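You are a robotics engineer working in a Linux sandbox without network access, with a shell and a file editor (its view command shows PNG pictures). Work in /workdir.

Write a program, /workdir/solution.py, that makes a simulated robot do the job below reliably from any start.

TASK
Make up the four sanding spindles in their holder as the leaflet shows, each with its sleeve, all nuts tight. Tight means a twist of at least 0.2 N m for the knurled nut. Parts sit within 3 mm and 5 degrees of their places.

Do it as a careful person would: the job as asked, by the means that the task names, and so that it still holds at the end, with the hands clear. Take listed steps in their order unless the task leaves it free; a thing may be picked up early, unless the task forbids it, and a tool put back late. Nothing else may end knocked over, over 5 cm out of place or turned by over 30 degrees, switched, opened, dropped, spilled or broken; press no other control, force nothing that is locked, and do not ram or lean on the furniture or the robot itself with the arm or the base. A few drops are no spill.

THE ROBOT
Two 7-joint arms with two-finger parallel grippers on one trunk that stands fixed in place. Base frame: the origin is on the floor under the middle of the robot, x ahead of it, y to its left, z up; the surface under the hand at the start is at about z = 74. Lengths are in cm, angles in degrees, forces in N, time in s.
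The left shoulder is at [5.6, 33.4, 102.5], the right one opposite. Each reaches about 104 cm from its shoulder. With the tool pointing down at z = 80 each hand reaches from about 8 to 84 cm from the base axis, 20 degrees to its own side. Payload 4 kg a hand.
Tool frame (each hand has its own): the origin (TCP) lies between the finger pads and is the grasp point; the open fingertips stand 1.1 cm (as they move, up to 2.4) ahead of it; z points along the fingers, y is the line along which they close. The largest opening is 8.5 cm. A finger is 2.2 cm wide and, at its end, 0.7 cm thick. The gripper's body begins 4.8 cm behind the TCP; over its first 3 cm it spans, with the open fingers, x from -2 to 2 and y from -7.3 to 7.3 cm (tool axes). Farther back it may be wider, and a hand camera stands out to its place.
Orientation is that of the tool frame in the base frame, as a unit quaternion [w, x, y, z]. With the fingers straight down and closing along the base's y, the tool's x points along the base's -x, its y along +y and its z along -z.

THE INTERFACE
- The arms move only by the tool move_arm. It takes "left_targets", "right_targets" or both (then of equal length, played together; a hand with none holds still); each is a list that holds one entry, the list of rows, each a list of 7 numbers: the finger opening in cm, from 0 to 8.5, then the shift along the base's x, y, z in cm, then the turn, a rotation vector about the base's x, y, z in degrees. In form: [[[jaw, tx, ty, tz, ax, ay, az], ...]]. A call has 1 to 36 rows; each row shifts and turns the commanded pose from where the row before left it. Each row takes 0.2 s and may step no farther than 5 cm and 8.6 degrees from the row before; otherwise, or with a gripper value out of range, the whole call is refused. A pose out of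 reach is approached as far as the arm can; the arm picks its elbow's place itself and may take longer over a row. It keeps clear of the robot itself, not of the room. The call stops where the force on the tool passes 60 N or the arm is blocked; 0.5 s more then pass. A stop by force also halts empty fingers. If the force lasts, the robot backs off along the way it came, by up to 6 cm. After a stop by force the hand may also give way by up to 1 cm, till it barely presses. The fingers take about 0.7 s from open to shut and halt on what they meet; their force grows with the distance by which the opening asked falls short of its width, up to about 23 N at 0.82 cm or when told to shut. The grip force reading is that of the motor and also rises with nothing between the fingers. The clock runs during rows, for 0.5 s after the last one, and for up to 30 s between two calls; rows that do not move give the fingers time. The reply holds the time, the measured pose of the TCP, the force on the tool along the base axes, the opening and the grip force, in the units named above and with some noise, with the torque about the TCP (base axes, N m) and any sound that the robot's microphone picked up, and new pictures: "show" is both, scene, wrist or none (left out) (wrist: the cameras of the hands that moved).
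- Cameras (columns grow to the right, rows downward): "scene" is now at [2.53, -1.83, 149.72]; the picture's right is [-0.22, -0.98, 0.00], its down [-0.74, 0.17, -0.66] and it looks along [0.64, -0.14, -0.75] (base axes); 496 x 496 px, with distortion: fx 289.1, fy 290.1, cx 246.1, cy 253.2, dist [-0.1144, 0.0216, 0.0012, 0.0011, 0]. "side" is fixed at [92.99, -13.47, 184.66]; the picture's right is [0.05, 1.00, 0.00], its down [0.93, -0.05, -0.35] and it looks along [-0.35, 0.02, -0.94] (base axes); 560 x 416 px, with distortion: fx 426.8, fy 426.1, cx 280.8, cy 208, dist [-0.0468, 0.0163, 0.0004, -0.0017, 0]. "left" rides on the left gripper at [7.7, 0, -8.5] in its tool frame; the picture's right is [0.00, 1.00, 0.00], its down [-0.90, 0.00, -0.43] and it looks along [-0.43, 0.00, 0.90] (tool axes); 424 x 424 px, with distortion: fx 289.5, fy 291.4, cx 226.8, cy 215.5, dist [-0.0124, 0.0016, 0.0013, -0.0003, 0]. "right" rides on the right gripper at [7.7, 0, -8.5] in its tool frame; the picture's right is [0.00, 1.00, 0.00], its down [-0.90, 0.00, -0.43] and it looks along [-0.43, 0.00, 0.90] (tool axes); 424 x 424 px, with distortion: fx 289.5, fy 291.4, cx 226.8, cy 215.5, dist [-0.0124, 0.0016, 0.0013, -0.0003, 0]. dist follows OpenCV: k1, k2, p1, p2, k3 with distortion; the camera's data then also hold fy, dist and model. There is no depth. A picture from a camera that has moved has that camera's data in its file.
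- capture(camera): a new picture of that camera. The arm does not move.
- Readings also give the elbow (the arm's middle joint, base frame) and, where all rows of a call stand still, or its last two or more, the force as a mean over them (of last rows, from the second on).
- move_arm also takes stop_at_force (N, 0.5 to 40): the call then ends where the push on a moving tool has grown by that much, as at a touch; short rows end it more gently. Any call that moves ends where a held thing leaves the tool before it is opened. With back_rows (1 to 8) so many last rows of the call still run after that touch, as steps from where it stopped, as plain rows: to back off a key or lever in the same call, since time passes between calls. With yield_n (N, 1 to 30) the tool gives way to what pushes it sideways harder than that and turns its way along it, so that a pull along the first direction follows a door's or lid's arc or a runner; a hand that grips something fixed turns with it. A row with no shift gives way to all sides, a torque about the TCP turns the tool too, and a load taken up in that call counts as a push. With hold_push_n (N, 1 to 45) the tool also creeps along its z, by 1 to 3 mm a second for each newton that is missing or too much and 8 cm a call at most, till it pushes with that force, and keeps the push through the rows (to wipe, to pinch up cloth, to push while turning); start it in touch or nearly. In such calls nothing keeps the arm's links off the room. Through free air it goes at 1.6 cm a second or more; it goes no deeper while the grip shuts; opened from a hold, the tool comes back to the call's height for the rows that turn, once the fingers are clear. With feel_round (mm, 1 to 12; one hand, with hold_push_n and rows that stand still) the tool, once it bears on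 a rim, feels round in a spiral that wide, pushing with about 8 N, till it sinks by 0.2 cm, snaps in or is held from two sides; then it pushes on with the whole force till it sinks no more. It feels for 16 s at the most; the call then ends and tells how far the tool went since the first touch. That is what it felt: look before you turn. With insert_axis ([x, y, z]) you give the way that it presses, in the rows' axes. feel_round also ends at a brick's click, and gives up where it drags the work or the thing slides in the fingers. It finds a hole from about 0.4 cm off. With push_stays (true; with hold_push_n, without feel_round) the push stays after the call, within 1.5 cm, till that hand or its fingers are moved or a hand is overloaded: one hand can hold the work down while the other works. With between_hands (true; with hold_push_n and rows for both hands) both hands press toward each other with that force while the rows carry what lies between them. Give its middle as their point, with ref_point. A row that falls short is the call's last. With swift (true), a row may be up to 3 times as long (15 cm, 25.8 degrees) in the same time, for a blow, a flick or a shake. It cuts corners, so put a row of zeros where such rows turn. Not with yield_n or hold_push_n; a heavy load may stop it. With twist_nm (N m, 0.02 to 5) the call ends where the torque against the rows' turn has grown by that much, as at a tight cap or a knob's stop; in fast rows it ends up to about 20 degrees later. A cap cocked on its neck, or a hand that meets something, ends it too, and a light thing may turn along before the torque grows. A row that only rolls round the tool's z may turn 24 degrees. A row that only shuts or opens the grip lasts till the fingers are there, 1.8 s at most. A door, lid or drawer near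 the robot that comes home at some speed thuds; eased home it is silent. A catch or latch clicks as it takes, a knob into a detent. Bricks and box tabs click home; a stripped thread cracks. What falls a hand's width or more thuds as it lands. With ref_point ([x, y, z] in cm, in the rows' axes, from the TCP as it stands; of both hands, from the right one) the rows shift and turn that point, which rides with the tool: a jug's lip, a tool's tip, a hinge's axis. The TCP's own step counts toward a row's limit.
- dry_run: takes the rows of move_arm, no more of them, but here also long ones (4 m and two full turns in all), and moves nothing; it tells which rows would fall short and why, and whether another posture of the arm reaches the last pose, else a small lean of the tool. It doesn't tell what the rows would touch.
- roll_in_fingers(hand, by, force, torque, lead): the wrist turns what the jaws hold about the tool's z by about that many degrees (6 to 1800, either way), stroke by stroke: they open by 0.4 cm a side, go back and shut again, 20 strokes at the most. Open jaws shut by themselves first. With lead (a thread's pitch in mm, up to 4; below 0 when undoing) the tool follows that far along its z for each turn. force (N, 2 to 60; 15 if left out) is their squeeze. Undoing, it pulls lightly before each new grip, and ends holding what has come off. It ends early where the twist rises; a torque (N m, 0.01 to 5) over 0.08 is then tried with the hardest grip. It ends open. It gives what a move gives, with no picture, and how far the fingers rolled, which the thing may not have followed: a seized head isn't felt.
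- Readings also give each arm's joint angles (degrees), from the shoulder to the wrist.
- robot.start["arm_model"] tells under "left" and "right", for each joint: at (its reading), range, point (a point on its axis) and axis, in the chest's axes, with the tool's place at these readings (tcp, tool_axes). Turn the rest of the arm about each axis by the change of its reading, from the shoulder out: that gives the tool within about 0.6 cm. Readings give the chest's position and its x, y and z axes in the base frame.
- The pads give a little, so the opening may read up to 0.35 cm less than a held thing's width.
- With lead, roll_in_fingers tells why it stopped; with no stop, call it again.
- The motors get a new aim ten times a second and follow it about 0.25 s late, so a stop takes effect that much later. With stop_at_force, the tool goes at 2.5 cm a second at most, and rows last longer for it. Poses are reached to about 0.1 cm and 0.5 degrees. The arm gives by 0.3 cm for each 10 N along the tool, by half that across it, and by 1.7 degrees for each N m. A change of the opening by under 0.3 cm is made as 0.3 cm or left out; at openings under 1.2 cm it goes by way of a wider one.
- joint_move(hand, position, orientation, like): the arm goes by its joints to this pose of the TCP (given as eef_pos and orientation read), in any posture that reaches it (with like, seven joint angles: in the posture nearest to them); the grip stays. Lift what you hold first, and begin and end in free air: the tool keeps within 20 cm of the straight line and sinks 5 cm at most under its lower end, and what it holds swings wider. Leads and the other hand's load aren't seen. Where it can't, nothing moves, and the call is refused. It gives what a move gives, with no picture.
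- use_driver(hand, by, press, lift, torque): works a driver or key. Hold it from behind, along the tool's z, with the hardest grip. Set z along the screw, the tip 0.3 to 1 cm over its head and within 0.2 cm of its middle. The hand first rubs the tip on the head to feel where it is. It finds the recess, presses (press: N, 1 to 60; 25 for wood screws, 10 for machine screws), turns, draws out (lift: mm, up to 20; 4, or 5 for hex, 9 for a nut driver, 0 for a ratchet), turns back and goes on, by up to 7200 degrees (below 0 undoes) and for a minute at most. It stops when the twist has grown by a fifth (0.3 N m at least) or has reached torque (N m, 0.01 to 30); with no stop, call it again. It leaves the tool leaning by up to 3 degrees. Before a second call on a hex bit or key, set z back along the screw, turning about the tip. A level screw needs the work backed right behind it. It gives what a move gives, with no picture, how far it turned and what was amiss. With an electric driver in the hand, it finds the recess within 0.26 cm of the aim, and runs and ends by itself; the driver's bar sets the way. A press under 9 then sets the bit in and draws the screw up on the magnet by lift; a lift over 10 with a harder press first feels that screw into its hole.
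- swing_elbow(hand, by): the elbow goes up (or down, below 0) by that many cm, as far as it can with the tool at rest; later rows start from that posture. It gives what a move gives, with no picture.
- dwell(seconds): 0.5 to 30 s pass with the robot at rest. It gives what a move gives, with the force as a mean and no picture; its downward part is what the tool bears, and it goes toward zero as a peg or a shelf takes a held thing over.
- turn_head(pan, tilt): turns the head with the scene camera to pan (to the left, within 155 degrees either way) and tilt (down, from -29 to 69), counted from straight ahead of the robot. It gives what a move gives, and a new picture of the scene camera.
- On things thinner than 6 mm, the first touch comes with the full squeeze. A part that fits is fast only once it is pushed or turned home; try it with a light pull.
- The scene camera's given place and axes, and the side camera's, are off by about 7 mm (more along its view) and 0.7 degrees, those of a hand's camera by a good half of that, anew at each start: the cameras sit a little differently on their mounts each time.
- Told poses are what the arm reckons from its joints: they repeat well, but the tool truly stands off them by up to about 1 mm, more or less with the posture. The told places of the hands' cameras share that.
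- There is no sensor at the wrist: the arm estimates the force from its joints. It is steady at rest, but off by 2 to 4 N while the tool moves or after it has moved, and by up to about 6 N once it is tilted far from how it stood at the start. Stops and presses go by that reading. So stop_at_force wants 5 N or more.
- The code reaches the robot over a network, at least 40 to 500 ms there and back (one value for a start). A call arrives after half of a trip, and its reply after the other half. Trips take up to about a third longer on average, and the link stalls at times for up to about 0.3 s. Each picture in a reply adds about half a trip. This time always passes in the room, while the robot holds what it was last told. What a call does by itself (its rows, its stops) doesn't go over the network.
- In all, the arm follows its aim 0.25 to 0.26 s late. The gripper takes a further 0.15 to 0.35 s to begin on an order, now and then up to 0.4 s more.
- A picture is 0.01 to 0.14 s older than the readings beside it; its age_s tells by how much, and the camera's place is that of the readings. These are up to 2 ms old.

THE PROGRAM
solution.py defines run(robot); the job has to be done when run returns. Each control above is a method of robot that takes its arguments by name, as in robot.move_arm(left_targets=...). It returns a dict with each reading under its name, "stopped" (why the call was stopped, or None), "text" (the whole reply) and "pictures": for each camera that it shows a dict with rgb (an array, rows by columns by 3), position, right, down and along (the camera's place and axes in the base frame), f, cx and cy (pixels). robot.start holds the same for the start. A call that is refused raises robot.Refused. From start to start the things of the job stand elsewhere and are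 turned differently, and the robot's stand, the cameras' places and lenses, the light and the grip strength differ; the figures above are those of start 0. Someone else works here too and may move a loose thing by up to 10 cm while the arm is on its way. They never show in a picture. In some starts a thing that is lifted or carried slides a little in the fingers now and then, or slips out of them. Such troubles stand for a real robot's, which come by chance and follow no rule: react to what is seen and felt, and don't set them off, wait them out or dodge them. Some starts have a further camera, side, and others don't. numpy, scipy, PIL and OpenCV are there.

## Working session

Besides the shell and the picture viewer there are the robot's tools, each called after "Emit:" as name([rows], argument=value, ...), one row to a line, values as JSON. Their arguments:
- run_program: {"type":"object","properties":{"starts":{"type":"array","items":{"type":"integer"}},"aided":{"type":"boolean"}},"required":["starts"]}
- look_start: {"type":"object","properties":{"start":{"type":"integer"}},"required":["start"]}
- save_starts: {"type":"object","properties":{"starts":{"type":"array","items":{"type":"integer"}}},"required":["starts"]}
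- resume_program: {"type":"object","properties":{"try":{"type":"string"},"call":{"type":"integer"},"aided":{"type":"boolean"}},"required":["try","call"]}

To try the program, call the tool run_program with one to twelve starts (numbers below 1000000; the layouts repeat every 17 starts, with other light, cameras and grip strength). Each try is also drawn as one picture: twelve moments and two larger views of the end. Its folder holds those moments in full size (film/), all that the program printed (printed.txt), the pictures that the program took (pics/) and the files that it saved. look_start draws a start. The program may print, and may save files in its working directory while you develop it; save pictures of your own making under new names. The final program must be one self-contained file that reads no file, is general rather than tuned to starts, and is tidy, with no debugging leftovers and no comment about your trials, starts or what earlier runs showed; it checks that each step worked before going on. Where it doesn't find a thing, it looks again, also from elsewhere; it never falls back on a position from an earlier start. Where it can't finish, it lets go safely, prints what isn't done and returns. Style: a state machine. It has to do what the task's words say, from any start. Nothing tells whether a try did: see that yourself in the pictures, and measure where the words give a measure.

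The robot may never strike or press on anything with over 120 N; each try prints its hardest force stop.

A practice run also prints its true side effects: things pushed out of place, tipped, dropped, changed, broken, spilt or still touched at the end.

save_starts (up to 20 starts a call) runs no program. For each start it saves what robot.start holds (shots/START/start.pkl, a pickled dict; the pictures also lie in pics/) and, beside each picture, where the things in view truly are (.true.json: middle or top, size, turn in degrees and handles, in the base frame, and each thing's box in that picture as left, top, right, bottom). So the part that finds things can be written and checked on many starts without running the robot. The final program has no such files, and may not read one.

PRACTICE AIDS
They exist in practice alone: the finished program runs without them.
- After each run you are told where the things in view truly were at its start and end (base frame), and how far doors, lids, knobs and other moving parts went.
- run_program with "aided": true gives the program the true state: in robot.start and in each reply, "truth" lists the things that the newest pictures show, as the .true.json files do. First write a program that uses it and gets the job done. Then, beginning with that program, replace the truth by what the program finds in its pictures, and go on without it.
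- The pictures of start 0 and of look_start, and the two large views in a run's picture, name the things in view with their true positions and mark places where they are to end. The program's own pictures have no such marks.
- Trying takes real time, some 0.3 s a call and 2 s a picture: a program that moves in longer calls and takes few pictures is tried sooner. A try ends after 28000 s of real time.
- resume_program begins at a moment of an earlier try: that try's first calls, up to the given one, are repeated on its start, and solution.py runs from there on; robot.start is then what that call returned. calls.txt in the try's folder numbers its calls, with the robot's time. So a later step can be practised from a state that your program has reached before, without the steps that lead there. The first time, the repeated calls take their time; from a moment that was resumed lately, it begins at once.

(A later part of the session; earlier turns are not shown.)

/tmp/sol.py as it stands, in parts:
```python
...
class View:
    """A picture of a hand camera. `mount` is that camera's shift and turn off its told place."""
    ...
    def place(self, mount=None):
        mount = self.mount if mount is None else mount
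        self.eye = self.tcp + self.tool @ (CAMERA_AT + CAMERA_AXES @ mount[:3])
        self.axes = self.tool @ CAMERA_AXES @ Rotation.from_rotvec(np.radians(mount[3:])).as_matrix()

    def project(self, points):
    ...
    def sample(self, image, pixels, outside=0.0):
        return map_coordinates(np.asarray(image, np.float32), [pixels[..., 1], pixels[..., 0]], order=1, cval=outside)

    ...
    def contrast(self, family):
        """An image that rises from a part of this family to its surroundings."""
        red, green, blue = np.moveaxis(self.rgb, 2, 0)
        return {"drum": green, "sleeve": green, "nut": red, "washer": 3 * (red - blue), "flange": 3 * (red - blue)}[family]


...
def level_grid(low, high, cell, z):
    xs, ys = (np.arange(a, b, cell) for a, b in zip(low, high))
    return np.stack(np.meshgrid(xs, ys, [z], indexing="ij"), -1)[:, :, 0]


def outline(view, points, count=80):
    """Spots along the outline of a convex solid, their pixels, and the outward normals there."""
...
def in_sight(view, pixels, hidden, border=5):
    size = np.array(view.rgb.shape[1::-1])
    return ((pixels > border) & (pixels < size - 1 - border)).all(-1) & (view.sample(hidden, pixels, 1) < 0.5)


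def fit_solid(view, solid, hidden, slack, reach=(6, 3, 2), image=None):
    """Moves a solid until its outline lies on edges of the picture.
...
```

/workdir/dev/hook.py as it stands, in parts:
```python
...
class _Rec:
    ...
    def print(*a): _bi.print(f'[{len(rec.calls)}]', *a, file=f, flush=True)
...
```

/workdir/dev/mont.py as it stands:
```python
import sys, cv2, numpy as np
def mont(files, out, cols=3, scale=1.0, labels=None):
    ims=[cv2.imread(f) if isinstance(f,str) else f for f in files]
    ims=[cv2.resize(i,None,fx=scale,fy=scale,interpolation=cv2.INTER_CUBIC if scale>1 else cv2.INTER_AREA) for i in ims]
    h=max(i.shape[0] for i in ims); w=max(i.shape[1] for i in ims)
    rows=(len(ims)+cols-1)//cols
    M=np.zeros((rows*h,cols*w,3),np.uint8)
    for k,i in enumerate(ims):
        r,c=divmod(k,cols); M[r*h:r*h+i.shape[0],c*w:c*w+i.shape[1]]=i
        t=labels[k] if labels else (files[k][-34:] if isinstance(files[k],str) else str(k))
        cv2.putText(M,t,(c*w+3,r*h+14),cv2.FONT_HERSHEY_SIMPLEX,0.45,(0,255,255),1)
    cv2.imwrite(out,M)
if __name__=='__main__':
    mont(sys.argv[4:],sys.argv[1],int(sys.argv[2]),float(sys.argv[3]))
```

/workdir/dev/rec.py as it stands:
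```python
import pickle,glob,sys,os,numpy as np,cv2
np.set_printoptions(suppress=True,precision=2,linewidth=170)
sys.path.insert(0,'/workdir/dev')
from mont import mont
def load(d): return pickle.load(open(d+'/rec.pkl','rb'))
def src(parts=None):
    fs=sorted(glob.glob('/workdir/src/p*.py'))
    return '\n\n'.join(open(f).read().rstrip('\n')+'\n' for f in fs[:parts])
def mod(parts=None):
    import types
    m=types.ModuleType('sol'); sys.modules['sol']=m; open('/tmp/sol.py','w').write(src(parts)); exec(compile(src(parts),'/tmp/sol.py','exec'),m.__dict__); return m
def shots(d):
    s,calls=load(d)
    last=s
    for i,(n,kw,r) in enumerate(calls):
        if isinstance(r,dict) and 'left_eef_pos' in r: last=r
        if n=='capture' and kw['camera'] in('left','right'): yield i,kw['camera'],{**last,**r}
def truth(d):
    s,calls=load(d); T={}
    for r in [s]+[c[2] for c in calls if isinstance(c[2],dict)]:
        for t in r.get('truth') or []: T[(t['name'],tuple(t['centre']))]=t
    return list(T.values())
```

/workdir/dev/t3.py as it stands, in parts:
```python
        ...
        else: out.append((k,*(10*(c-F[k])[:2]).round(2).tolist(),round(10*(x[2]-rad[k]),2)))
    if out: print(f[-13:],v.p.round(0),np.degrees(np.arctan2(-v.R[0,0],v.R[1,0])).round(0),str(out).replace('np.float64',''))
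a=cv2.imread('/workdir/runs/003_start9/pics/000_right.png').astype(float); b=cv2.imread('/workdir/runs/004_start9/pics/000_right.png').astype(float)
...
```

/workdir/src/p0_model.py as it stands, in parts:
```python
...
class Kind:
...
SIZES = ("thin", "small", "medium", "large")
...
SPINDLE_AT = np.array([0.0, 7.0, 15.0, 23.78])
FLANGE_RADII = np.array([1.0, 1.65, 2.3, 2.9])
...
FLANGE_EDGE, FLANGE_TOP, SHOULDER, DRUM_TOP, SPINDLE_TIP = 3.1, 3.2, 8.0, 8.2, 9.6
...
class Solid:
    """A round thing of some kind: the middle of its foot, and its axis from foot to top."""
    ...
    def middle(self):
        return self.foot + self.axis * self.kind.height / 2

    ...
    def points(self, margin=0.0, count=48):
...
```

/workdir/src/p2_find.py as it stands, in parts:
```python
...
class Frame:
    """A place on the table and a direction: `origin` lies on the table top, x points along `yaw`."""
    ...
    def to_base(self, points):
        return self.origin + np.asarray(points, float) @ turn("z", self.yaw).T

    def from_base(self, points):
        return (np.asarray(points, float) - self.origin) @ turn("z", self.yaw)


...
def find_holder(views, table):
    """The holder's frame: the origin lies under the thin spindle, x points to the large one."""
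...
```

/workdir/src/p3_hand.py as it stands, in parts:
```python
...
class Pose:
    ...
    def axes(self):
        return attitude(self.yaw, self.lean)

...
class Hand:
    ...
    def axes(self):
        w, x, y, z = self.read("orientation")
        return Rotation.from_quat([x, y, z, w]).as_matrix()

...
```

Emit:
run_program(starts=[1,3,5,6,7,8,9,10,12,13,15,16], aided=true)

```text
start 1: the program ran to its end; ended at 66 s after 26 calls; force stops 0; side effects: none; picture: runs/008_start1/film.png
truly, at the start (base frame, cm): thin sanding sleeve middle [53.6, 11.1, 76.5], turned -68.0 degrees; small sanding sleeve middle [76.4, -41.5, 76.5], turned 86.0 degrees; small rubber drum middle [69.5, -45.4, 76.5], turned -106.0 degrees; small washer middle [70.1, 16.4, 76.3], turned -98.0 degrees; medium sanding sleeve middle [56.9, -25.4, 76.5], turned 158.0 degrees; medium rubber drum middle [78.2, -29.9, 76.5], turned 169.0 degrees; medium washer middle [69.3, 10.7, 76.3], turned -98.0 degrees; large sanding sleeve middle [67.3, -56.5, 76.5], turned 113.0 degrees; large rubber drum middle [84.3, -65.7, 76.5], turned -112.0 degrees; large washer middle [71.0, 22.7, 76.3], turned -98.0 degrees; knurled nut middle [76.1, -6.4, 74.7], turned 69.0 degrees; knurled nut middle [74.6, -23.6, 74.7], turned 52.0 degrees; knurled nut middle [46.9, 5.5, 74.7], turned 125.0 degrees; knurled nut middle [86.1, 9.2, 74.7], turned -105.0 degrees
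truly, at the end (base frame, cm): thin sanding sleeve middle [53.6, 11.1, 76.5], turned -68.0 degrees; small sanding sleeve middle [76.4, -41.5, 76.5], turned 86.0 degrees; small rubber drum middle [69.5, -45.4, 76.5], turned -106.0 degrees; small washer middle [70.1, 16.4, 76.3], turned -98.0 degrees; medium sanding sleeve middle [56.9, -25.4, 76.5], turned 158.0 degrees; medium rubber drum middle [78.2, -29.9, 76.5], turned 169.0 degrees; medium washer middle [69.3, 10.7, 76.3], turned -98.0 degrees; large sanding sleeve middle [67.3, -56.5, 76.5], turned 113.0 degrees; large rubber drum middle [84.3, -65.7, 76.5], turned -112.0 degrees; large washer middle [71.0, 22.7, 76.3], turned -98.0 degrees; knurled nut middle [76.1, -6.4, 74.7], turned 69.0 degrees; knurled nut middle [74.6, -23.6, 74.7], turned 52.0 degrees; knurled nut middle [46.9, 5.5, 74.7], turned 125.0 degrees; knurled nut middle [86.1, 9.2, 74.7], turned -105.0 degrees; washer stand middle [69.8, 14.3, 75.4], turned -98.0 degrees; leaflet middle [99.5, -21.6, 87.3], turned -106.0 degrees

start 3: the program ran to its end; ended at 54 s after 26 calls; force stops 0; side effects: none; picture: runs/008_start3/film.png
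truly, at the start (base frame, cm): thin sanding sleeve middle [28.6, 18.7, 76.5], turned 29.0 degrees; small sanding sleeve middle [67.4, -50.8, 76.5], turned -107.0 degrees; small rubber drum middle [38.5, -53.9, 76.5], turned -61.0 degrees; small washer middle [53.9, 13.8, 76.3], turned -92.0 degrees; medium sanding sleeve middle [30.3, -26.8, 76.5], turned -12.0 degrees; medium rubber drum middle [37.7, -19.7, 76.5], turned 78.0 degrees; medium washer middle [53.6, 8.0, 76.3], turned -92.0 degrees; large sanding sleeve middle [67.3, -27.2, 76.5], turned 92.0 degrees; large rubber drum middle [51.3, -47.9, 76.5], turned -85.0 degrees; large washer middle [54.1, 20.1, 76.3], turned -92.0 degrees; knurled nut middle [61.5, 29.9, 74.7], turned 26.0 degrees; knurled nut middle [69.5, -2.8, 74.7], turned -55.0 degrees; knurled nut middle [63.1, -18.4, 74.7], turned -73.0 degrees; knurled nut middle [65.8, 17.9, 74.7], turned 161.0 degrees; washer stand middle [53.8, 11.6, 75.4], turned -92.0 degrees
truly, at the end (base frame, cm): thin sanding sleeve middle [28.6, 18.7, 76.5], turned 29.0 degrees; small sanding sleeve middle [67.4, -50.8, 76.5], turned -107.0 degrees; small rubber drum middle [38.5, -53.9, 76.5], turned -61.0 degrees; small washer middle [53.9, 13.8, 76.3], turned -92.0 degrees; medium sanding sleeve middle [30.3, -26.8, 76.5], turned -12.0 degrees; medium rubber drum middle [37.7, -19.7, 76.5], turned 78.0 degrees; medium washer middle [53.6, 8.0, 76.3], turned -92.0 degrees; large sanding sleeve middle [67.3, -27.2, 76.5], turned 92.0 degrees; large rubber drum middle [51.3, -47.9, 76.5], turned -85.0 degrees; large washer middle [54.1, 20.1, 76.3], turned -92.0 degrees; knurled nut middle [61.5, 29.9, 74.7], turned 26.0 degrees; knurled nut middle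 [69.5, -2.8, 74.7], turned -55.0 degrees; knurled nut middle [63.1, -18.4, 74.7], turned -73.0 degrees; knurled nut middle [65.8, 17.9, 74.7], turned 161.0 degrees; washer stand middle [53.8, 11.6, 75.4], turned -92.0 degrees; leaflet middle [84.9, -26.2, 87.3], turned -93.0 degrees

start 5: the program ran to its end; ended at 64 s after 28 calls; force stops 0; side effects: none; picture: runs/008_start5/film.png
truly, at the start (base frame, cm): thin sanding sleeve middle [44.2, -20.5, 76.5], turned 48.0 degrees; small sanding sleeve middle [42.8, -51.6, 76.5], turned 30.0 degrees; small rubber drum middle [40.2, -63.2, 76.5], turned 109.0 degrees; small washer middle [62.7, 15.5, 76.3], turned -81.0 degrees; medium sanding sleeve middle [51.2, -41.2, 76.5], turned -137.0 degrees; medium rubber drum middle [61.2, -56.5, 76.5], turned 145.0 degrees; medium washer middle [63.6, 9.8, 76.3], turned -81.0 degrees; large sanding sleeve middle [73.8, -18.8, 76.5], turned 31.0 degrees; large rubber drum middle [52.3, -21.2, 76.5], turned -59.0 degrees; large washer middle [61.7, 21.8, 76.3], turned -81.0 degrees; knurled nut middle [49.7, -33.4, 74.7], turned -96.0 degrees; knurled nut middle [86.0, 8.1, 74.7], turned -4.0 degrees; knurled nut middle [74.1, -9.5, 74.7], turned 175.0 degrees; knurled nut middle [47.6, 10.9, 74.7], turned -158.0 degrees; washer stand middle [63.1, 13.4, 75.4], turned -81.0 degrees
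truly, at the end (base frame, cm): thin sanding sleeve middle [44.2, -20.5, 76.5], turned 48.0 degrees; small sanding sleeve middle [42.8, -51.6, 76.5], turned 30.0 degrees; small rubber drum middle [40.2, -63.2, 76.5], turned 109.0 degrees; small washer middle [62.7, 15.5, 76.3], turned -81.0 degrees; medium sanding sleeve middle [51.2, -41.2, 76.5], turned -137.0 degrees; medium rubber drum middle [61.2, -56.5, 76.5], turned 145.0 degrees; medium washer middle [63.6, 9.8, 76.3], turned -81.0 degrees; large sanding sleeve middle [73.8, -18.8, 76.5], turned 31.0 degrees; large rubber drum middle [52.3, -21.2, 76.5], turned -59.0 degrees; large washer middle [61.7, 21.8, 76.3], turned -81.0 degrees; knurled nut middle [49.7, -33.4, 74.7], turned -96.0 degrees; knurled nut middle [86.0, 8.1, 74.7], turned -4.0 degrees; knurled nut middle [74.1, -9.5, 74.7], turned 175.0 degrees; knurled nut middle [47.6, 10.9, 74.7], turned -158.0 degrees; leaflet middle [92.9, -17.4, 87.3], turned -80.0 degrees; washer stand middle [63.1, 13.4, 75.4], turned -81.0 degrees

start 6: the program ran to its end; ended at 61 s after 26 calls; force stops 0; side effects: none; picture: runs/008_start6/film.png
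truly, at the start (base frame, cm): thin sanding sleeve middle [59.3, -1.0, 76.5], turned 144.0 degrees; small sanding sleeve middle [49.8, -39.2, 76.5], turned -177.0 degrees; small rubber drum middle [71.2, -61.7, 76.5], turned 110.0 degrees; small washer middle [59.8, 16.8, 76.3], turned -63.0 degrees; medium sanding sleeve middle [70.8, -15.7, 76.5], turned -25.0 degrees; medium rubber drum middle [50.1, -25.2, 76.5], turned -42.0 degrees; medium washer middle [62.5, 11.7, 76.3], turned -63.0 degrees; large sanding sleeve middle [59.3, -47.5, 76.5], turned -119.0 degrees; large rubber drum middle [80.8, -34.6, 76.5], turned 105.0 degrees; large washer middle [57.0, 22.4, 76.3], turned -63.0 degrees; knurled nut middle [51.1, -12.7, 74.7], turned -155.0 degrees; knurled nut middle [48.9, -5.1, 74.7], turned -27.0 degrees; knurled nut middle [36.5, -0.2, 74.7], turned -180.0 degrees; knurled nut middle [77.1, 25.8, 74.7], turned -160.0 degrees; washer stand middle [60.8, 14.9, 75.4], turned -63.0 degrees
truly, at the end (base frame, cm): thin sanding sleeve middle [59.3, -1.0, 76.5], turned 144.0 degrees; small sanding sleeve middle [49.8, -39.2, 76.5], turned -177.0 degrees; small rubber drum middle [71.2, -61.7, 76.5], turned 110.0 degrees; small washer middle [59.8, 16.8, 76.3], turned -63.0 degrees; medium sanding sleeve middle [70.8, -15.7, 76.5], turned -25.0 degrees; medium rubber drum middle [50.1, -25.2, 76.5], turned -42.0 degrees; medium washer middle [62.5, 11.7, 76.3], turned -63.0 degrees; large sanding sleeve middle [59.3, -47.5, 76.5], turned -119.0 degrees; large rubber drum middle [80.8, -34.6, 76.5], turned 105.0 degrees; large washer middle [57.0, 22.4, 76.3], turned -63.0 degrees; knurled nut middle [51.1, -12.7, 74.7], turned -155.0 degrees; knurled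 nut middle [48.9, -5.1, 74.7], turned -27.0 degrees; knurled nut middle [36.5, -0.2, 74.7], turned -180.0 degrees; knurled nut middle [77.1, 25.8, 74.7], turned -160.0 degrees; washer stand middle [60.8, 14.9, 75.4], turned -63.0 degrees; leaflet middle [93.8, -6.1, 87.3], turned -102.0 degrees

start 7: the program ran to its end; ended at 57 s after 26 calls; force stops 0; side effects: none; picture: runs/008_start7/film.png
truly, at the start (base frame, cm): thin sanding sleeve middle [53.8, -20.5, 76.5], turned 160.0 degrees; small sanding sleeve middle [42.1, -34.0, 76.5], turned -92.0 degrees; small rubber drum middle [53.4, -47.0, 76.5], turned -136.0 degrees; small washer middle [66.0, 10.1, 76.3], turned -93.0 degrees; medium sanding sleeve middle [51.1, -61.3, 76.5], turned -33.0 degrees; medium rubber drum middle [57.1, -72.2, 76.5], turned 152.0 degrees; medium washer middle [65.8, 4.3, 76.3], turned -93.0 degrees; large sanding sleeve middle [71.6, -20.1, 76.5], turned 163.0 degrees; large rubber drum middle [75.6, -46.7, 76.5], turned 171.0 degrees; large washer middle [66.3, 16.4, 76.3], turned -93.0 degrees; knurled nut middle [76.1, -11.0, 74.7], turned 91.0 degrees; knurled nut middle [50.8, 10.9, 74.7], turned 58.0 degrees; knurled nut middle [72.7, 6.2, 74.7], turned -160.0 degrees; knurled nut middle [76.5, -2.8, 74.7], turned -114.0 degrees; washer stand middle [65.9, 7.9, 75.4], turned -93.0 degrees
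truly, at the end (base frame, cm): thin sanding sleeve middle [53.8, -20.5, 76.5], turned 160.0 degrees; small sanding sleeve middle [42.1, -34.0, 76.5], turned -92.0 degrees; small rubber drum middle [53.4, -47.0, 76.5], turned -136.0 degrees; small washer middle [66.0, 10.1, 76.3], turned -93.0 degrees; medium sanding sleeve middle [51.1, -61.3, 76.5], turned -33.0 degrees; medium rubber drum middle [57.1, -72.2, 76.5], turned 152.0 degrees; medium washer middle [65.8, 4.3, 76.3], turned -93.0 degrees; large sanding sleeve middle [71.6, -20.1, 76.5], turned 163.0 degrees; large rubber drum middle [75.6, -46.7, 76.5], turned 171.0 degrees; large washer middle [66.3, 16.4, 76.3], turned -93.0 degrees; knurled nut middle [76.1, -11.0, 74.7], turned 91.0 degrees; knurled nut middle [50.8, 10.9, 74.7], turned 58.0 degrees; knurled nut middle [72.7, 6.2, 74.7], turned -160.0 degrees; knurled nut middle [76.5, -2.8, 74.7], turned -114.0 degrees; washer stand middle [65.9, 7.9, 75.4], turned -93.0 degrees; leaflet middle [93.7, -20.1, 87.3], turned -98.0 degrees

start 8: the program ran to its end; ended at 58 s after 27 calls; force stops 0; side effects: none; picture: runs/008_start8/film.png
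truly, at the start (base frame, cm): thin sanding sleeve middle [56.1, -1.5, 76.5], turned 122.0 degrees; small sanding sleeve middle [76.5, -60.2, 76.5], turned 130.0 degrees; small rubber drum middle [73.7, -21.4, 76.5], turned 14.0 degrees; small washer middle [74.5, 9.3, 76.3], turned -98.0 degrees; medium sanding sleeve middle [38.1, -53.8, 76.5], turned 33.0 degrees; medium rubber drum middle [62.2, -48.0, 76.5], turned -38.0 degrees; medium washer middle [73.8, 3.6, 76.3], turned -98.0 degrees; large sanding sleeve middle [72.7, -35.1, 76.5], turned 81.0 degrees; large rubber drum middle [67.5, -72.3, 76.5], turned 89.0 degrees; large washer middle [75.4, 15.6, 76.3], turned -98.0 degrees; knurled nut middle [47.4, -21.9, 74.7], turned -107.0 degrees; knurled nut middle [43.7, -13.2, 74.7], turned -39.0 degrees; knurled nut middle [57.4, 20.1, 74.7], turned -83.0 degrees; knurled nut middle [52.5, -11.9, 74.7], turned -91.0 degrees
truly, at the end (base frame, cm): thin sanding sleeve middle [56.1, -1.5, 76.5], turned 122.0 degrees; small sanding sleeve middle [76.5, -60.2, 76.5], turned 130.0 degrees; small rubber drum middle [73.7, -21.4, 76.5], turned 14.0 degrees; small washer middle [74.5, 9.3, 76.3], turned -98.0 degrees; medium sanding sleeve middle [38.1, -53.8, 76.5], turned 33.0 degrees; medium rubber drum middle [62.2, -48.0, 76.5], turned -38.0 degrees; medium washer middle [73.8, 3.6, 76.3], turned -98.0 degrees; large sanding sleeve middle [72.7, -35.1, 76.5], turned 81.0 degrees; large rubber drum middle [67.5, -72.3, 76.5], turned 89.0 degrees; large washer middle [75.4, 15.6, 76.3], turned -98.0 degrees; knurled nut middle [47.4, -21.9, 74.7], turned -107.0 degrees; knurled nut middle [43.7, -13.2, 74.7], turned -39.0 degrees; knurled nut middle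 [57.4, 20.1, 74.7], turned -83.0 degrees; knurled nut middle [52.5, -11.9, 74.7], turned -91.0 degrees; washer stand middle [74.2, 7.2, 75.4], turned -98.0 degrees; leaflet middle [93.8, -29.6, 87.3], turned -94.0 degrees

start 9: the program ran to its end; ended at 58 s after 28 calls; force stops 0; side effects: none; picture: runs/008_start9/film.png
truly, at the start (base frame, cm): thin sanding sleeve middle [76.2, 0.6, 76.5], turned 128.0 degrees; small sanding sleeve middle [36.9, -67.8, 76.5], turned 74.0 degrees; small rubber drum middle [67.1, -48.3, 76.5], turned 144.0 degrees; small washer middle [57.4, 7.9, 76.3], turned -112.0 degrees; medium sanding sleeve middle [75.4, -63.5, 76.5], turned 162.0 degrees; medium rubber drum middle [51.9, -57.9, 76.5], turned -42.0 degrees; medium washer middle [55.3, 2.5, 76.3], turned -112.0 degrees; large sanding sleeve middle [50.8, -41.6, 76.5], turned 9.0 degrees; large rubber drum middle [42.3, -23.6, 76.5], turned 60.0 degrees; large washer middle [59.8, 13.7, 76.3], turned -112.0 degrees; knurled nut middle [72.0, 13.7, 74.7], turned 110.0 degrees; knurled nut middle [43.5, -2.6, 74.7], turned -115.0 degrees; knurled nut middle [65.9, -17.8, 74.7], turned 4.0 degrees; knurled nut middle [39.0, 11.8, 74.7], turned 111.0 degrees; washer stand middle [56.6, 5.8, 75.4], turned -112.0 degrees; leaflet middle [84.7, -27.5, 87.3], turned -90.0 degrees
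truly, at the end (base frame, cm): thin sanding sleeve middle [76.2, 0.6, 76.5], turned 128.0 degrees; small sanding sleeve middle [36.9, -67.8, 76.5], turned 74.0 degrees; small rubber drum middle [67.1, -48.3, 76.5], turned 144.0 degrees; small washer middle [57.4, 7.9, 76.3], turned -112.0 degrees; medium sanding sleeve middle [75.4, -63.5, 76.5], turned 162.0 degrees; medium rubber drum middle [51.9, -57.9, 76.5], turned -42.0 degrees; medium washer middle [55.3, 2.5, 76.3], turned -112.0 degrees; large sanding sleeve middle [50.8, -41.6, 76.5], turned 9.0 degrees; large rubber drum middle [42.3, -23.6, 76.5], turned 60.0 degrees; large washer middle [59.8, 13.7, 76.3], turned -112.0 degrees; knurled nut middle [72.0, 13.7, 74.7], turned 110.0 degrees; knurled nut middle [43.5, -2.6, 74.7], turned -115.0 degrees; knurled nut middle [65.9, -17.8, 74.7], turned 4.0 degrees; knurled nut middle [39.0, 11.8, 74.7], turned 111.0 degrees; leaflet middle [84.7, -27.5, 87.3], turned -90.0 degrees; washer stand middle [56.6, 5.8, 75.4], turned -112.0 degrees

start 10: the program ran to its end; ended at 60 s after 28 calls; force stops 0; side effects: none; picture: runs/008_start10/film.png
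truly, at the start (base frame, cm): thin sanding sleeve middle [78.5, 15.3, 76.5], turned 126.0 degrees; small sanding sleeve middle [52.4, -62.0, 76.5], turned 27.0 degrees; small rubber drum middle [76.7, -36.1, 76.5], turned -44.0 degrees; small washer middle [67.1, 14.1, 76.3], turned -95.0 degrees; medium sanding sleeve middle [71.8, -50.8, 76.5], turned 3.0 degrees; medium rubber drum middle [69.2, -37.9, 76.5], turned 123.0 degrees; medium washer middle [66.6, 8.3, 76.3], turned -95.0 degrees; large sanding sleeve middle [58.7, -52.3, 76.5], turned -68.0 degrees; large rubber drum middle [57.4, -78.2, 76.5], turned 39.0 degrees; large washer middle [67.7, 20.4, 76.3], turned -95.0 degrees; knurled nut middle [56.9, -0.7, 74.7], turned 90.0 degrees; knurled nut middle [46.1, -6.9, 74.7], turned 136.0 degrees; knurled nut middle [48.5, -12.8, 74.7], turned -94.0 degrees; knurled nut middle [75.2, -2.7, 74.7], turned -168.0 degrees; washer stand middle [66.9, 11.9, 75.4], turned -95.0 degrees
truly, at the end (base frame, cm): thin sanding sleeve middle [78.5, 15.3, 76.5], turned 126.0 degrees; small sanding sleeve middle [52.4, -62.0, 76.5], turned 27.0 degrees; small rubber drum middle [76.7, -36.1, 76.5], turned -44.0 degrees; small washer middle [67.1, 14.1, 76.3], turned -95.0 degrees; medium sanding sleeve middle [71.8, -50.8, 76.5], turned 3.0 degrees; medium rubber drum middle [69.2, -37.9, 76.5], turned 123.0 degrees; medium washer middle [66.6, 8.3, 76.3], turned -95.0 degrees; large sanding sleeve middle [58.7, -52.3, 76.5], turned -68.0 degrees; large rubber drum middle [57.4, -78.2, 76.5], turned 39.0 degrees; large washer middle [67.7, 20.4, 76.3], turned -95.0 degrees; knurled nut middle [56.9, -0.7, 74.7], turned 90.0 degrees; knurled nut middle [46.1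, -6.9, 74.7], turned 136.0 degrees; knurled nut middle [48.5, -12.8, 74.7], turned -94.0 degrees; knurled nut middle [75.2, -2.7, 74.7], turned -168.0 degrees; washer stand middle [66.9, 11.9, 75.4], turned -95.0 degrees; leaflet middle [95.5, -28.8, 87.3], turned -106.0 degrees

start 12: the program ran to its end; ended at 55 s after 27 calls; force stops 0; side effects: none; picture: runs/008_start12/film.png
truly, at the start (base frame, cm): thin sanding sleeve middle [73.1, 1.4, 76.5], turned -75.0 degrees; small sanding sleeve middle [57.5, -75.0, 76.5], turned -177.0 degrees; small rubber drum middle [69.8, -65.2, 76.5], turned -78.0 degrees; small washer middle [66.0, 10.4, 76.3], turned -89.0 degrees; medium sanding sleeve middle [72.7, -44.6, 76.5], turned 94.0 degrees; medium rubber drum middle [48.6, -46.5, 76.5], turned 134.0 degrees; medium washer middle [66.1, 4.6, 76.3], turned -89.0 degrees; large sanding sleeve middle [73.2, -24.9, 76.5], turned -177.0 degrees; large rubber drum middle [58.3, -58.6, 76.5], turned 97.0 degrees; large washer middle [65.9, 16.7, 76.3], turned -89.0 degrees; knurled nut middle [60.4, 8.2, 74.7], turned -179.0 degrees; knurled nut middle [74.2, -5.7, 74.7], turned 97.0 degrees; knurled nut middle [38.8, -9.7, 74.7], turned -172.0 degrees; knurled nut middle [52.2, -13.8, 74.7], turned -101.0 degrees; washer stand middle [66.0, 8.2, 75.4], turned -89.0 degrees
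truly, at the end (base frame, cm): thin sanding sleeve middle [73.1, 1.4, 76.5], turned -75.0 degrees; small sanding sleeve middle [57.5, -75.0, 76.5], turned -177.0 degrees; small rubber drum middle [69.8, -65.2, 76.5], turned -78.0 degrees; small washer middle [66.0, 10.4, 76.3], turned -89.0 degrees; medium sanding sleeve middle [72.7, -44.6, 76.5], turned 94.0 degrees; medium rubber drum middle [48.6, -46.5, 76.5], turned 134.0 degrees; medium washer middle [66.1, 4.6, 76.3], turned -89.0 degrees; large sanding sleeve middle [73.2, -24.9, 76.5], turned -177.0 degrees; large rubber drum middle [58.3, -58.6, 76.5], turned 97.0 degrees; large washer middle [65.9, 16.7, 76.3], turned -89.0 degrees; knurled nut middle [60.4, 8.2, 74.7], turned -179.0 degrees; knurled nut middle [74.2, -5.7, 74.7], turned 97.0 degrees; knurled nut middle [38.8, -9.7, 74.7], turned -172.0 degrees; knurled nut middle [52.2, -13.8, 74.7], turned -101.0 degrees; leaflet middle [91.7, -33.4, 87.3], turned -77.0 degrees; washer stand middle [66.0, 8.2, 75.4], turned -89.0 degrees

start 13: the program ran to its end; ended at 62 s after 30 calls; force stops 0; side effects: none; picture: runs/008_start13/film.png
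truly, at the start (base frame, cm): thin sanding sleeve middle [62.0, -11.2, 76.5], turned 58.0 degrees; small sanding sleeve middle [30.2, -22.8, 76.5], turned -160.0 degrees; small rubber drum middle [70.6, -36.5, 76.5], turned 91.0 degrees; small washer middle [46.0, 17.4, 76.3], turned -97.0 degrees; medium sanding sleeve middle [57.8, -49.5, 76.5], turned -10.0 degrees; medium rubber drum middle [42.8, -47.0, 76.5], turned 3.0 degrees; medium washer middle [45.3, 11.7, 76.3], turned -97.0 degrees; large sanding sleeve middle [67.3, -28.8, 76.5], turned 138.0 degrees; large rubber drum middle [59.0, -66.2, 76.5], turned 104.0 degrees; large washer middle [46.7, 23.7, 76.3], turned -97.0 degrees; knurled nut middle [63.2, 12.7, 74.7], turned -112.0 degrees; knurled nut middle [46.9, -20.7, 74.7], turned 43.0 degrees; knurled nut middle [35.0, 16.8, 74.7], turned 89.0 degrees; knurled nut middle [66.5, 34.1, 74.7], turned 158.0 degrees; washer stand middle [45.8, 15.2, 75.4], turned -97.0 degrees
truly, at the end (base frame, cm): thin sanding sleeve middle [62.0, -11.2, 76.5], turned 58.0 degrees; small sanding sleeve middle [30.2, -22.8, 76.5], turned -160.0 degrees; small rubber drum middle [70.6, -36.5, 76.5], turned 91.0 degrees; small washer middle [46.0, 17.4, 76.3], turned -97.0 degrees; medium sanding sleeve middle [57.8, -49.5, 76.5], turned -10.0 degrees; medium rubber drum middle [42.8, -47.0, 76.5], turned 3.0 degrees; medium washer middle [45.3, 11.7, 76.3], turned -97.0 degrees; large sanding sleeve middle [67.3, -28.8, 76.5], turned 138.0 degrees; large rubber drum middle [59.0, -66.2, 76.5], turned 104.0 degrees; large washer middle [46.7, 23.7, 76.3], turned -97.0 degrees; knurled nut middle [63.2, 12.7, 74.7], turned -112.0 degrees; knurled nut middle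 [46.9, -20.7, 74.7], turned 43.0 degrees; knurled nut middle [35.0, 16.8, 74.7], turned 89.0 degrees; knurled nut middle [66.5, 34.1, 74.7], turned 158.0 degrees; washer stand middle [45.8, 15.2, 75.4], turned -97.0 degrees; leaflet middle [86.1, -14.3, 87.3], turned -82.0 degrees

start 15: the program ran to its end; ended at 70 s after 35 calls; force stops 0; side effects: none; picture: runs/008_start15/film.png
truly, at the start (base frame, cm): thin sanding sleeve middle [54.1, 34.3, 76.5], turned -118.0 degrees; small sanding sleeve middle [37.1, -23.8, 76.5], turned -9.0 degrees; small rubber drum middle [44.1, -5.2, 76.5], turned 130.0 degrees; small washer middle [73.2, 28.1, 76.3], turned -120.0 degrees; medium sanding sleeve middle [69.6, -24.1, 76.5], turned -171.0 degrees; medium rubber drum middle [52.4, -28.5, 76.5], turned -30.0 degrees; medium washer middle [70.3, 23.0, 76.3], turned -120.0 degrees; large sanding sleeve middle [73.5, -58.0, 76.5], turned -60.0 degrees; large rubber drum middle [49.4, -43.8, 76.5], turned 89.0 degrees; large washer middle [76.3, 33.5, 76.3], turned -120.0 degrees; knurled nut middle [47.3, 0.5, 74.7], turned 80.0 degrees; knurled nut middle [50.1, 22.4, 74.7], turned 115.0 degrees; knurled nut middle [58.6, 29.8, 74.7], turned -114.0 degrees; knurled nut middle [34.0, -3.7, 74.7], turned 76.0 degrees; washer stand middle [72.1, 26.2, 75.4], turned -120.0 degrees
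truly, at the end (base frame, cm): thin sanding sleeve middle [54.1, 34.3, 76.5], turned -118.0 degrees; small sanding sleeve middle [37.1, -23.8, 76.5], turned -9.0 degrees; small rubber drum middle [44.1, -5.2, 76.5], turned 130.0 degrees; small washer middle [73.2, 28.1, 76.3], turned -120.0 degrees; medium sanding sleeve middle [69.6, -24.1, 76.5], turned -171.0 degrees; medium rubber drum middle [52.4, -28.5, 76.5], turned -30.0 degrees; medium washer middle [70.3, 23.0, 76.3], turned -120.0 degrees; large sanding sleeve middle [73.5, -58.0, 76.5], turned -60.0 degrees; large rubber drum middle [49.4, -43.8, 76.5], turned 89.0 degrees; large washer middle [76.3, 33.5, 76.3], turned -120.0 degrees; knurled nut middle [47.3, 0.5, 74.7], turned 80.0 degrees; knurled nut middle [50.1, 22.4, 74.7], turned 115.0 degrees; knurled nut middle [58.6, 29.8, 74.7], turned -114.0 degrees; knurled nut middle [34.0, -3.7, 74.7], turned 76.0 degrees; washer stand middle [72.1, 26.2, 75.4], turned -120.0 degrees; leaflet middle [90.6, -13.7, 87.3], turned -108.0 degrees

start 16: the program ran to its end; ended at 63 s after 27 calls; force stops 0; side effects: none; picture: runs/008_start16/film.png
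truly, at the start (base frame, cm): thin sanding sleeve middle [60.0, 15.5, 76.5], turned 20.0 degrees; small sanding sleeve middle [70.2, -53.5, 76.5], turned -5.0 degrees; small rubber drum middle [46.1, -66.5, 76.5], turned 170.0 degrees; small washer middle [71.2, 13.6, 76.3], turned -81.0 degrees; medium sanding sleeve middle [79.1, -49.7, 76.5], turned 86.0 degrees; medium rubber drum middle [59.5, -51.4, 76.5], turned -95.0 degrees; medium washer middle [72.1, 7.9, 76.3], turned -81.0 degrees; large sanding sleeve middle [70.2, -42.0, 76.5], turned -18.0 degrees; large rubber drum middle [46.4, -34.1, 76.5], turned 82.0 degrees; large washer middle [70.2, 19.8, 76.3], turned -81.0 degrees; knurled nut middle [51.0, -0.7, 74.7], turned 63.0 degrees; knurled nut middle [56.3, -12.4, 74.7], turned -157.0 degrees; knurled nut middle [51.8, -23.5, 74.7], turned 159.0 degrees; knurled nut middle [73.4, -4.6, 74.7], turned -117.0 degrees; washer stand middle [71.5, 11.4, 75.4], turned -81.0 degrees
truly, at the end (base frame, cm): thin sanding sleeve middle [60.0, 15.5, 76.5], turned 20.0 degrees; small sanding sleeve middle [70.2, -53.5, 76.5], turned -5.0 degrees; small rubber drum middle [46.1, -66.5, 76.5], turned 170.0 degrees; small washer middle [71.2, 13.6, 76.3], turned -81.0 degrees; medium sanding sleeve middle [79.1, -49.7, 76.5], turned 86.0 degrees; medium rubber drum middle [59.5, -51.4, 76.5], turned -95.0 degrees; medium washer middle [72.1, 7.9, 76.3], turned -81.0 degrees; large sanding sleeve middle [70.2, -42.0, 76.5], turned -18.0 degrees; large rubber drum middle [46.4, -34.1, 76.5], turned 82.0 degrees; large washer middle [70.2, 19.8, 76.3], turned -81.0 degrees; knurled nut middle [51.0, -0.7, 74.7], turned 63.0 degrees; knurled nut middle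 [56.3, -12.4, 74.7], turned -157.0 degrees; knurled nut middle [51.8, -23.5, 74.7], turned 159.0 degrees; knurled nut middle [73.4, -4.6, 74.7], turned -117.0 degrees; leaflet middle [92.2, -22.5, 87.3], turned -103.0 degrees; washer stand middle [71.5, 11.4, 75.4], turned -81.0 degrees
```

```bash
cd /workdir; cut -c1-210 runs/008_start{9,15}/log.txt | sed 's/Pose(at=array//; s/np.float64//g'; grep -c False runs/008*/log.txt
```

```text
[0] ([ 44.15,  12.94, 103.96]), yaw=0.11459152082900123, lean=-0.0) Pose(at=array([ 48.66, -24.08, 103.54]), yaw=-0.00011459155902601188, lean=0.11459140623755681)
[1] right True ([ 58., -60., 106.]), yaw=-180, lean=28) [ 58.08 -59.97 106.01] [15.8, -47.19, 140.79] [15.8, -47.19, 140.79] [-53.4, 24.7, -26.9, 82.0, -3.9, 51.5, 32.8]
[3] left True ([ 58.,  22., 106.]), yaw=180, lean=28) [ 57.93  22.1  106.14] [14.79, 30.81, 143.6] [14.79, 30.81, 143.6] [17.7, 12.4, 2.1, 96.3, 9.6, 44.4, -20.8]
[5] left True ([ 58.,   2., 106.]), yaw=180, lean=28) [ 57.98   2.02 106.09] [20.0, 21.79, 140.52] [20.0, 21.79, 140.52] [40.4, 25.2, 1.4, 77.9, 20.2, 56.2, -47.3]
[7] left True ([ 28.,  29., 110.]), yaw=180, lean=0) [ 27.91  29.13 110.22] [-2.61, 36.88, 143.5] [-2.61, 36.88, 143.5] [21.3, -13.1, 8.9, 107.2, 1.7, 85.5, -12.9]
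[8] right True ([ 58., -36., 106.]), yaw=-180, lean=28) [ 58.07 -35.97 105.94] [13.88, -37.3, 143.59] [13.88, -37.3, 143.59] [-24.9, 12.8, -25.1, 97.6, 7.0, 43.1, -2.2]
[10] right True ([ 58., -12., 106.]), yaw=-180, lean=28) [ 58.11 -12.   105.95] [20.1, -30.8, 142.08] [20.1, -30.8, 142.08] [11.3, 20.2, -25.1, 88.0, 29.8, 53.1, -47.1]
[11] Frame(origin=array([ 57.57, -16.75,  74.  ]), yaw=(-90.0))
[12] right True ([ 57.57, -28.75,  92.  ]), yaw=-214.8771361116888, lean=0) [ 57.76 -28.7   91.94] [30.59, -36.61, 136.51] [30.59, -36.61, 136.51] [-7.1, 36.4, -19.7, 81.6, 12.6, 64.3, -49.3]
[14] right True ([ 57.57, -28.75,  92.  ]), yaw=-294.8771361116888, lean=0) [ 57.75 -28.73  91.95] [29.8, -31.41, 137.21] [29.8, -31.41, 137.21] [5.1, 34.4, 0.9, 82.5, -0.7, 62.9, -119.1]
[17] right True ([ 57.57, -28.75,  92.  ]), yaw=-124.8771361116888, lean=0) [ 57.73 -28.72  91.98] [31.93, -42.5, 134.22] [30.31, -35.29, 136.7] [-4.1, 35.7, -14.8, 81.8, 9.7, 63.9, 42.6]
[20] right True ([ 57.57, -28.75,  92.  ]), yaw=-39.8771361116888, lean=0) [ 57.55 -28.73  92.  ] [31.2, -41.0, 135.2] [30.21, -35.29, 136.78] [-4.0, 35.5, -14.4, 82.1, 9.1, 63.7, 128.4]
[22] right True ([ 30., -45., 110.]), yaw=-180, lean=0) [ 30.06 -44.96 110.05] [1.29, -32.4, 144.3] [1.29, -32.4, 144.3] [-14.5, -6.5, 10.6, 102.4, 1.1, 83.9, 24.8]
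[24] left True ([ 57.57, -20.75,  92.  ]), yaw=173.83394461959148, lean=30) [ 57.47 -20.66  92.23] [23.12, 4.3, 128.1] [23.12, 4.3, 128.1] [60.2, 52.3, 12.3, 55.1, 15.4, 53.6, -55.1]
[27] left True ([ 57.57, -20.75,  92.  ]), yaw=83.83394461959148, lean=30) [ 57.43 -20.63  92.25] [40.21, 19.61, 122.89] [36.8, 15.92, 125.49] [30.0, 57.0, -16.0, 46.7, -13.9, 62.0, 64.4]
[0] ([ 47.4 ,  40.04, 103.28]), yaw=360.114591520829, lean=-0.0) Pose(at=array([ 37.62,  -1.58, 101.93]), yaw=0.0, lean=0.0)
[2] right True ([ 58., -60., 106.]), yaw=-180, lean=28) [ 57.86 -59.92 105.99] [24.18, -36.1, 140.31] [22.4, -37.78, 140.9] [-14.1, 23.5, 32.8, 84.0, -36.7, 59.0, 56.8]
[4] left True ([ 58.,  22., 106.]), yaw=180, lean=28) [ 57.97  21.96 106.02] [13.99, 26.99, 143.4] [13.99, 26.99, 143.4] [40.6, 13.3, 30.4, 97.1, -1.0, 43.7, -11.9]
[6] left True ([ 58.,   2., 106.]), yaw=180, lean=28) [ 57.94   1.85 105.94] [16.61, 16.9, 139.91] [16.61, 16.9, 139.91] [58.7, 26.8, 30.3, 78.7, 2.9, 54.0, -35.3]
[9] left True ([ 28.,  29., 110.]), yaw=180, lean=0) [ 27.97  28.93 110.03] [-0.21, 43.09, 142.9] [-1.59, 39.3, 143.4] [36.4, -13.8, 19.0, 107.6, 4.6, 85.6, -18.0]
[10] right True ([ 58., -36., 106.]), yaw=-180, lean=28) [ 57.99 -35.98 106.03] [14.22, -30.5, 143.69] [14.22, -30.5, 143.69] [20.9, 11.3, 30.9, 99.4, -13.5, 43.6, 15.5]
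[12] right True ([ 58., -12., 106.]), yaw=-180, lean=28) [ 58.07 -12.   106.03] [15.19, -22.29, 142.1] [15.19, -22.29, 142.1] [51.7, 19.1, 31.3, 89.7, 2.1, 48.1, -25.3]
[13] Frame(origin=array([57.57,  2.72, 74.  ]), yaw=(-90.0))
[14] right True ([57.57, -9.28, 92.  ]), yaw=-195.1033296726048, lean=0) [57.52 -9.22 91.98] [28.69, -15.9, 133.51] [28.69, -15.9, 133.51] [38.2, 42.1, 26.0, 71.2, -17.8, 70.7, -27.2]
[17] right True ([57.57, -9.28, 92.  ]), yaw=-275.1033296726048, lean=0) [57.58 -9.31 91.99] [27.49, -11.39, 131.49] [29.6, -18.3, 134.01] [33.1, 41.2, 16.5, 70.8, -11.7, 69.7, -111.3]
[19] right True ([57.57, -9.28, 92.  ]), yaw=-105.10332967260479, lean=0) [57.61 -9.37 91.96] [34.32, -27.72, 133.11] [34.32, -27.72, 133.11] [11.9, 43.6, -25.2, 69.5, 18.1, 70.9, 38.0]
[22] right True ([57.57, -9.28, 92.  ]), yaw=-20.10332967260478, lean=0) [57.56 -9.26 92.  ] [37.0, -31.7, 130.88] [31.51, -22.69, 134.29] [23.2, 40.9, -2.8, 70.5, 2.0, 68.7, 133.7]
[24] right True ([ 30., -45., 110.]), yaw=-180, lean=0) [ 29.94 -44.97 109.92] [0.61, -34.3, 144.18] [0.61, -34.3, 144.18] [7.6, -8.0, 29.7, 103.1, 3.6, 83.9, 21.7]
[26] left True ([57.57, -1.28, 92.  ]), yaw=186.28449820591956, lean=0) [57.64 -1.26 92.11] [30.39, 12.8, 130.1] [30.39, 12.8, 130.1] [40.7, 48.6, 17.4, 55.8, -13.2, 77.2, -32.5]
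[29] left True ([57.57, -1.28, 92.  ]), yaw=266.2844982059196, lean=0) [57.58 -1.23 92.07] [28.4, 9.21, 129.02] [31.19, 14.3, 130.48] [37.5, 48.1, 9.6, 56.0, -7.3, 76.3, -115.8]
[31] left True ([57.57, -1.28, 92.  ]), yaw=96.28449820591956, lean=0) [57.57 -1.21 92.03] [36.29, 21.11, 129.2] [36.29, 21.11, 129.2] [22.5, 51.1, -27.7, 55.0, 21.8, 78.2, 38.3]
[34] left True ([57.57, -1.28, 92.  ]), yaw=11.284498205919562, lean=0) [57.6  -1.22 92.09] [38.78, 23.49, 127.09] [32.3, 15.8, 130.5] [34.1, 48.3, 1.5, 55.4, -1.0, 76.4, 135.7]
runs/008_start1/log.txt:0
runs/008_start10/log.txt:0
runs/008_start12/log.txt:0
runs/008_start13/log.txt:0
runs/008_start15/log.txt:0
runs/008_start16/log.txt:0
runs/008_start3/log.txt:0
runs/008_start5/log.txt:0
runs/008_start6/log.txt:0
runs/008_start7/log.txt:0
runs/008_start8/log.txt:0
runs/008_start9/log.txt:0
```

```bash
cd /workdir && cat >> src/p2_find.py <<'EOF'


def flanges(holder):
    return [Solid(Kind("flange", size, radius, 0.2), holder.to_base([at, 0, FLANGE_TOP - 0.2]))
            for size, radius, at in zip(SIZES, FLANGE_RADII, SPINDLE_AT)]


def best_shift(view, solids, hidden, shifts):
    """That one of the shifts which puts the solids' outlines on the strongest steps of contrast."""
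    score = np.zeros(len(shifts))
    for solid in solids:
        spots, _, normals = outline(view, solid.points(), 40)
        pixels = view.project(spots + shifts[:, None])
        image = view.contrast(solid.kind.family)
        rise = view.sample(image, pixels + 2 * normals) - view.sample(image, pixels - 2 * normals)
        score += (np.clip(rise, -10, 40) * in_sight(view, pixels, hidden)).sum(1)
    return shifts[score.argmax()]


def sight_flanges(view, holder, hidden):
    """The pixels of the middles of those flanges that show well, by spindle."""
    expected = flanges(holder)
    shift = best_shift(view, expected, hidden, level_grid((-1.6, -1.6), (1.65, 1.65), 0.1, 0).reshape(-1, 3))
    fits = [fit_solid(view, replace(f, foot=f.foot + shift), hidden, (0.3, 0.3, 0, 0, 0, 0.1), (4, 2, 2)) for f in expected]
    return {k: view.project(f.middle) for k, f in enumerate(fits) if f.visible > 0.8 and f.support > 0.6}


def calibrate(sightings, holder, height_slack):
    """Fits the holder's frame and the hand cameras' mounts to sightings (view, pixels of flanges).

    The mounts are corrected in place; each view may be a little off, as the arm's told pose is.
    """
    mounts = list({id(view.mount): view.mount for view, _ in sightings}.values())
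    slack = np.r_[2, 2, height_slack, 3, np.tile([0.3, 0.3, 0.3, 0.35, 0.35, 0.35], len(mounts)),
                  np.full(3 * len(sightings), 0.04)]

    def unpack(x):
        x = x * slack
        split = 4 + 6 * len(mounts)
        return Frame(holder.origin + x[:3], holder.yaw + x[3]), x[4:split].reshape(-1, 6), x[split:].reshape(-1, 3)

    def misfit(x):
        frame, errors, shifts = unpack(x)
        middles = np.array([f.middle for f in flanges(frame)])
        off = []
        for (view, seen), shift in zip(sightings, shifts):
            view.place(next(e for e, mount in zip(errors, mounts) if mount is view.mount))
            off.append((view.project(middles[list(seen)] + shift) - list(seen.values())).ravel() / 0.25)
        off = np.concatenate(off)
        return np.r_[off / (1 + (off / 2) ** 2) ** 0.25, x]

    frame, errors, _ = unpack(least_squares(misfit, np.zeros(len(slack))).x)
    for mount, error in zip(mounts, errors):
        mount[:] = error
    for view, _ in sightings:
        view.place()
    return frame
EOF
cat > dev/v4.py <<'EOF'
from rec import *
import time
S=mod()
def prep(d,slack=2):
    M={'left':np.zeros(6),'right':np.zeros(6)}
    vs=[]
    for i,h,r in shots(d):
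        v=S.View(r['pictures'][h],r[h+'_eef_pos'],r[h+'_opening'],M[h]); v.h=h; vs.append(v)
    H=S.find_holder(vs[:5],74)
    for it in range(2):
        sg=[(v,s) for v in vs if (s:=S.sight_flanges(v,H,v.fingers))]
        H=S.calibrate(sg,H,slack)
        for v in vs: v.place()
    return vs,H,sg,M
if __name__=='__main__':
  R=[];out={}
  for d in sorted(glob.glob('/workdir/runs/008*')):
    t0=time.time(); vs,H,sg,M=prep(d); F=S.flanges(H); sh=[]
    for v,s in sg:
        e={}
        for k,px in s.items():
            ray=v.axes@np.r_[cv2.undistortPoints(px.reshape(1,1,2),np.array([[v.focus[0],0,v.centre[0]],[0,v.focus[1],v.centre[1]],[0,0,1]]),v.dist).ravel(),1]
            P=v.eye+ray*(F[k].middle[2]-v.eye[2])/ray[2]; e[k]=H.from_base(P)[:2]-[S.SPINDLE_AT[k],0]
        m=np.mean(list(e.values()),0)
        if v.eye[2]<108:
            sh.append(f'{v.h[0]}{len(e)}:{m[0]*10:+.1f},{m[1]*10:+.1f}')
            if len(e)==4: R.append([e[k]-m for k in range(4)])
    print(d[-7:],H.origin,round(H.yaw,2),M['right'],' '.join(sh),f'{time.time()-t0:.0f}s'); out[d]=(H.origin,H.yaw,M)
  print((np.mean(R,0)*10).ravel(),(np.std(R,0)*10).ravel())
  pickle.dump(out,open('/workdir/dev/cal008.pkl','wb'))
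EOF
python3 dev/v4.py
```

```text
_start1 [67.82 -7.01 73.93] -90.11 [-0.37  0.19  0.47  0.12 -0.11 -0.18] r4:-0.7,-0.3 r3:+0.8,-0.4 r3:+0.2,+0.1 r4:+0.0,+0.2 l2:-0.1,+0.2 l4:-0.3,-0.1 4s
start10 [ 62.82 -11.94  74.33] -89.98 [ 0.28 -0.49  0.05  0.01 -0.5  -0.14] r4:-0.8,-0.1 r3:+0.2,+0.0 r4:-0.4,-0.1 r3:-0.3,+0.1 l2:+0.1,-0.3 l4:+0.3,+0.4 4s
start12 [ 62.79 -16.94  74.08] -89.99 [ 0.36 -0.47 -0.49  0.4   0.3  -0.28] r4:+0.1,-0.1 r3:-0.0,+0.0 r4:+0.0,-0.1 r3:-0.2,-0.1 l2:+0.3,+0.0 l4:-0.2,+0.4 4s
start13 [52.76 -1.99 74.17] -89.93 [ 0.29 -0.26  0.44 -0.06 -0.14  0.17] r4:+0.1,-0.0 r3:+0.3,+0.2 r3:+0.0,-0.2 r4:+0.0,+0.0 l3:+0.2,+0.2 l4:-0.4,-0.2 l2:-0.4,+0.2 l3:-0.4,-0.1 5s
start15 [57.83  3.03 74.12] -89.97 [-0.49 -0.48 -0.32 -0.12 -0.01 -0.39] r4:+0.2,-0.1 r3:-0.2,+0.4 r3:-0.1,+0.2 r4:+0.1,+0.2 l3:-0.4,-0.2 l4:-0.2,-0.1 l2:+0.1,-0.3 l3:-0.1,-0.1 5s
start16 [ 62.74 -11.99  74.08] -90.22 [ 0.07 -0.06  0.57  0.22 -0.13  0.32] r4:-0.1,-0.0 r3:+0.6,-0.5 r4:+0.4,-0.1 r4:+0.2,-0.4 l2:-0.1,+0.9 l4:-1.2,+0.1 4s
_start3 [ 52.8  -12.06  74.16] -90.16 [-0.47  0.21  0.09 -0.52  0.06 -0.22] r4:+0.0,-0.0 r3:+0.5,+0.1 r4:+0.0,+0.2 r4:-0.0,+0.2 l3:-0.2,+0.0 l3:-0.1,-0.3 4s
_start5 [ 62.8  -12.01  74.21] -89.96 [ 0.03 -0.12 -0.13 -0.38  0.32  0.07] r4:-0.7,-0.1 r3:+0.0,-0.3 r4:-0.5,+0.1 r4:-0.5,+0.0 l2:+1.0,-0.4 l4:+0.7,+0.9 4s
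_start6 [62.81 -6.98 74.01] -89.9 [ 0.08 -0.01 -0.32 -0.09  0.   -0.1 ] r4:+0.1,-0.1 r3:-0.1,+0.0 r4:+0.3,-0.1 r4:-0.4,-0.3 l3:+0.8,+0.2 l3:-0.1,+0.4 4s
_start7 [ 62.81 -12.01  74.07] -90.0 [-0.16  0.4   0.01 -0.28 -0.22 -0.01] r4:-0.6,+0.1 r3:-0.1,-0.1 r4:+0.1,+0.2 r4:-0.0,-0.3 l2:+0.0,-0.1 l4:+0.1,+0.0 4s
_start8 [ 62.83 -11.98  74.1 ] -90.08 [-0.03  0.18  0.51 -0.13 -0.   -0.14] r4:+0.0,-0.2 r3:+0.3,-0.4 r4:+0.0,-0.3 r4:+0.0,-0.3 l2:+0.4,+0.5 l4:-0.8,+0.4 4s
_start9 [ 57.8  -16.89  74.2 ] -89.93 [ 0.07 -0.24 -0.07  0.01  0.12 -0.41] r4:-0.2,+0.0 r3:+0.1,-0.0 r4:-0.2,-0.1 r3:-0.3,-0.2 l2:+0.4,-0.1 l4:-0.1,+0.5 5s
[-0.04 -0.02  0.07  0.03 -0.06  0.03  0.04 -0.03] [0.14 0.1  0.09 0.07 0.08 0.05 0.15 0.08]
```

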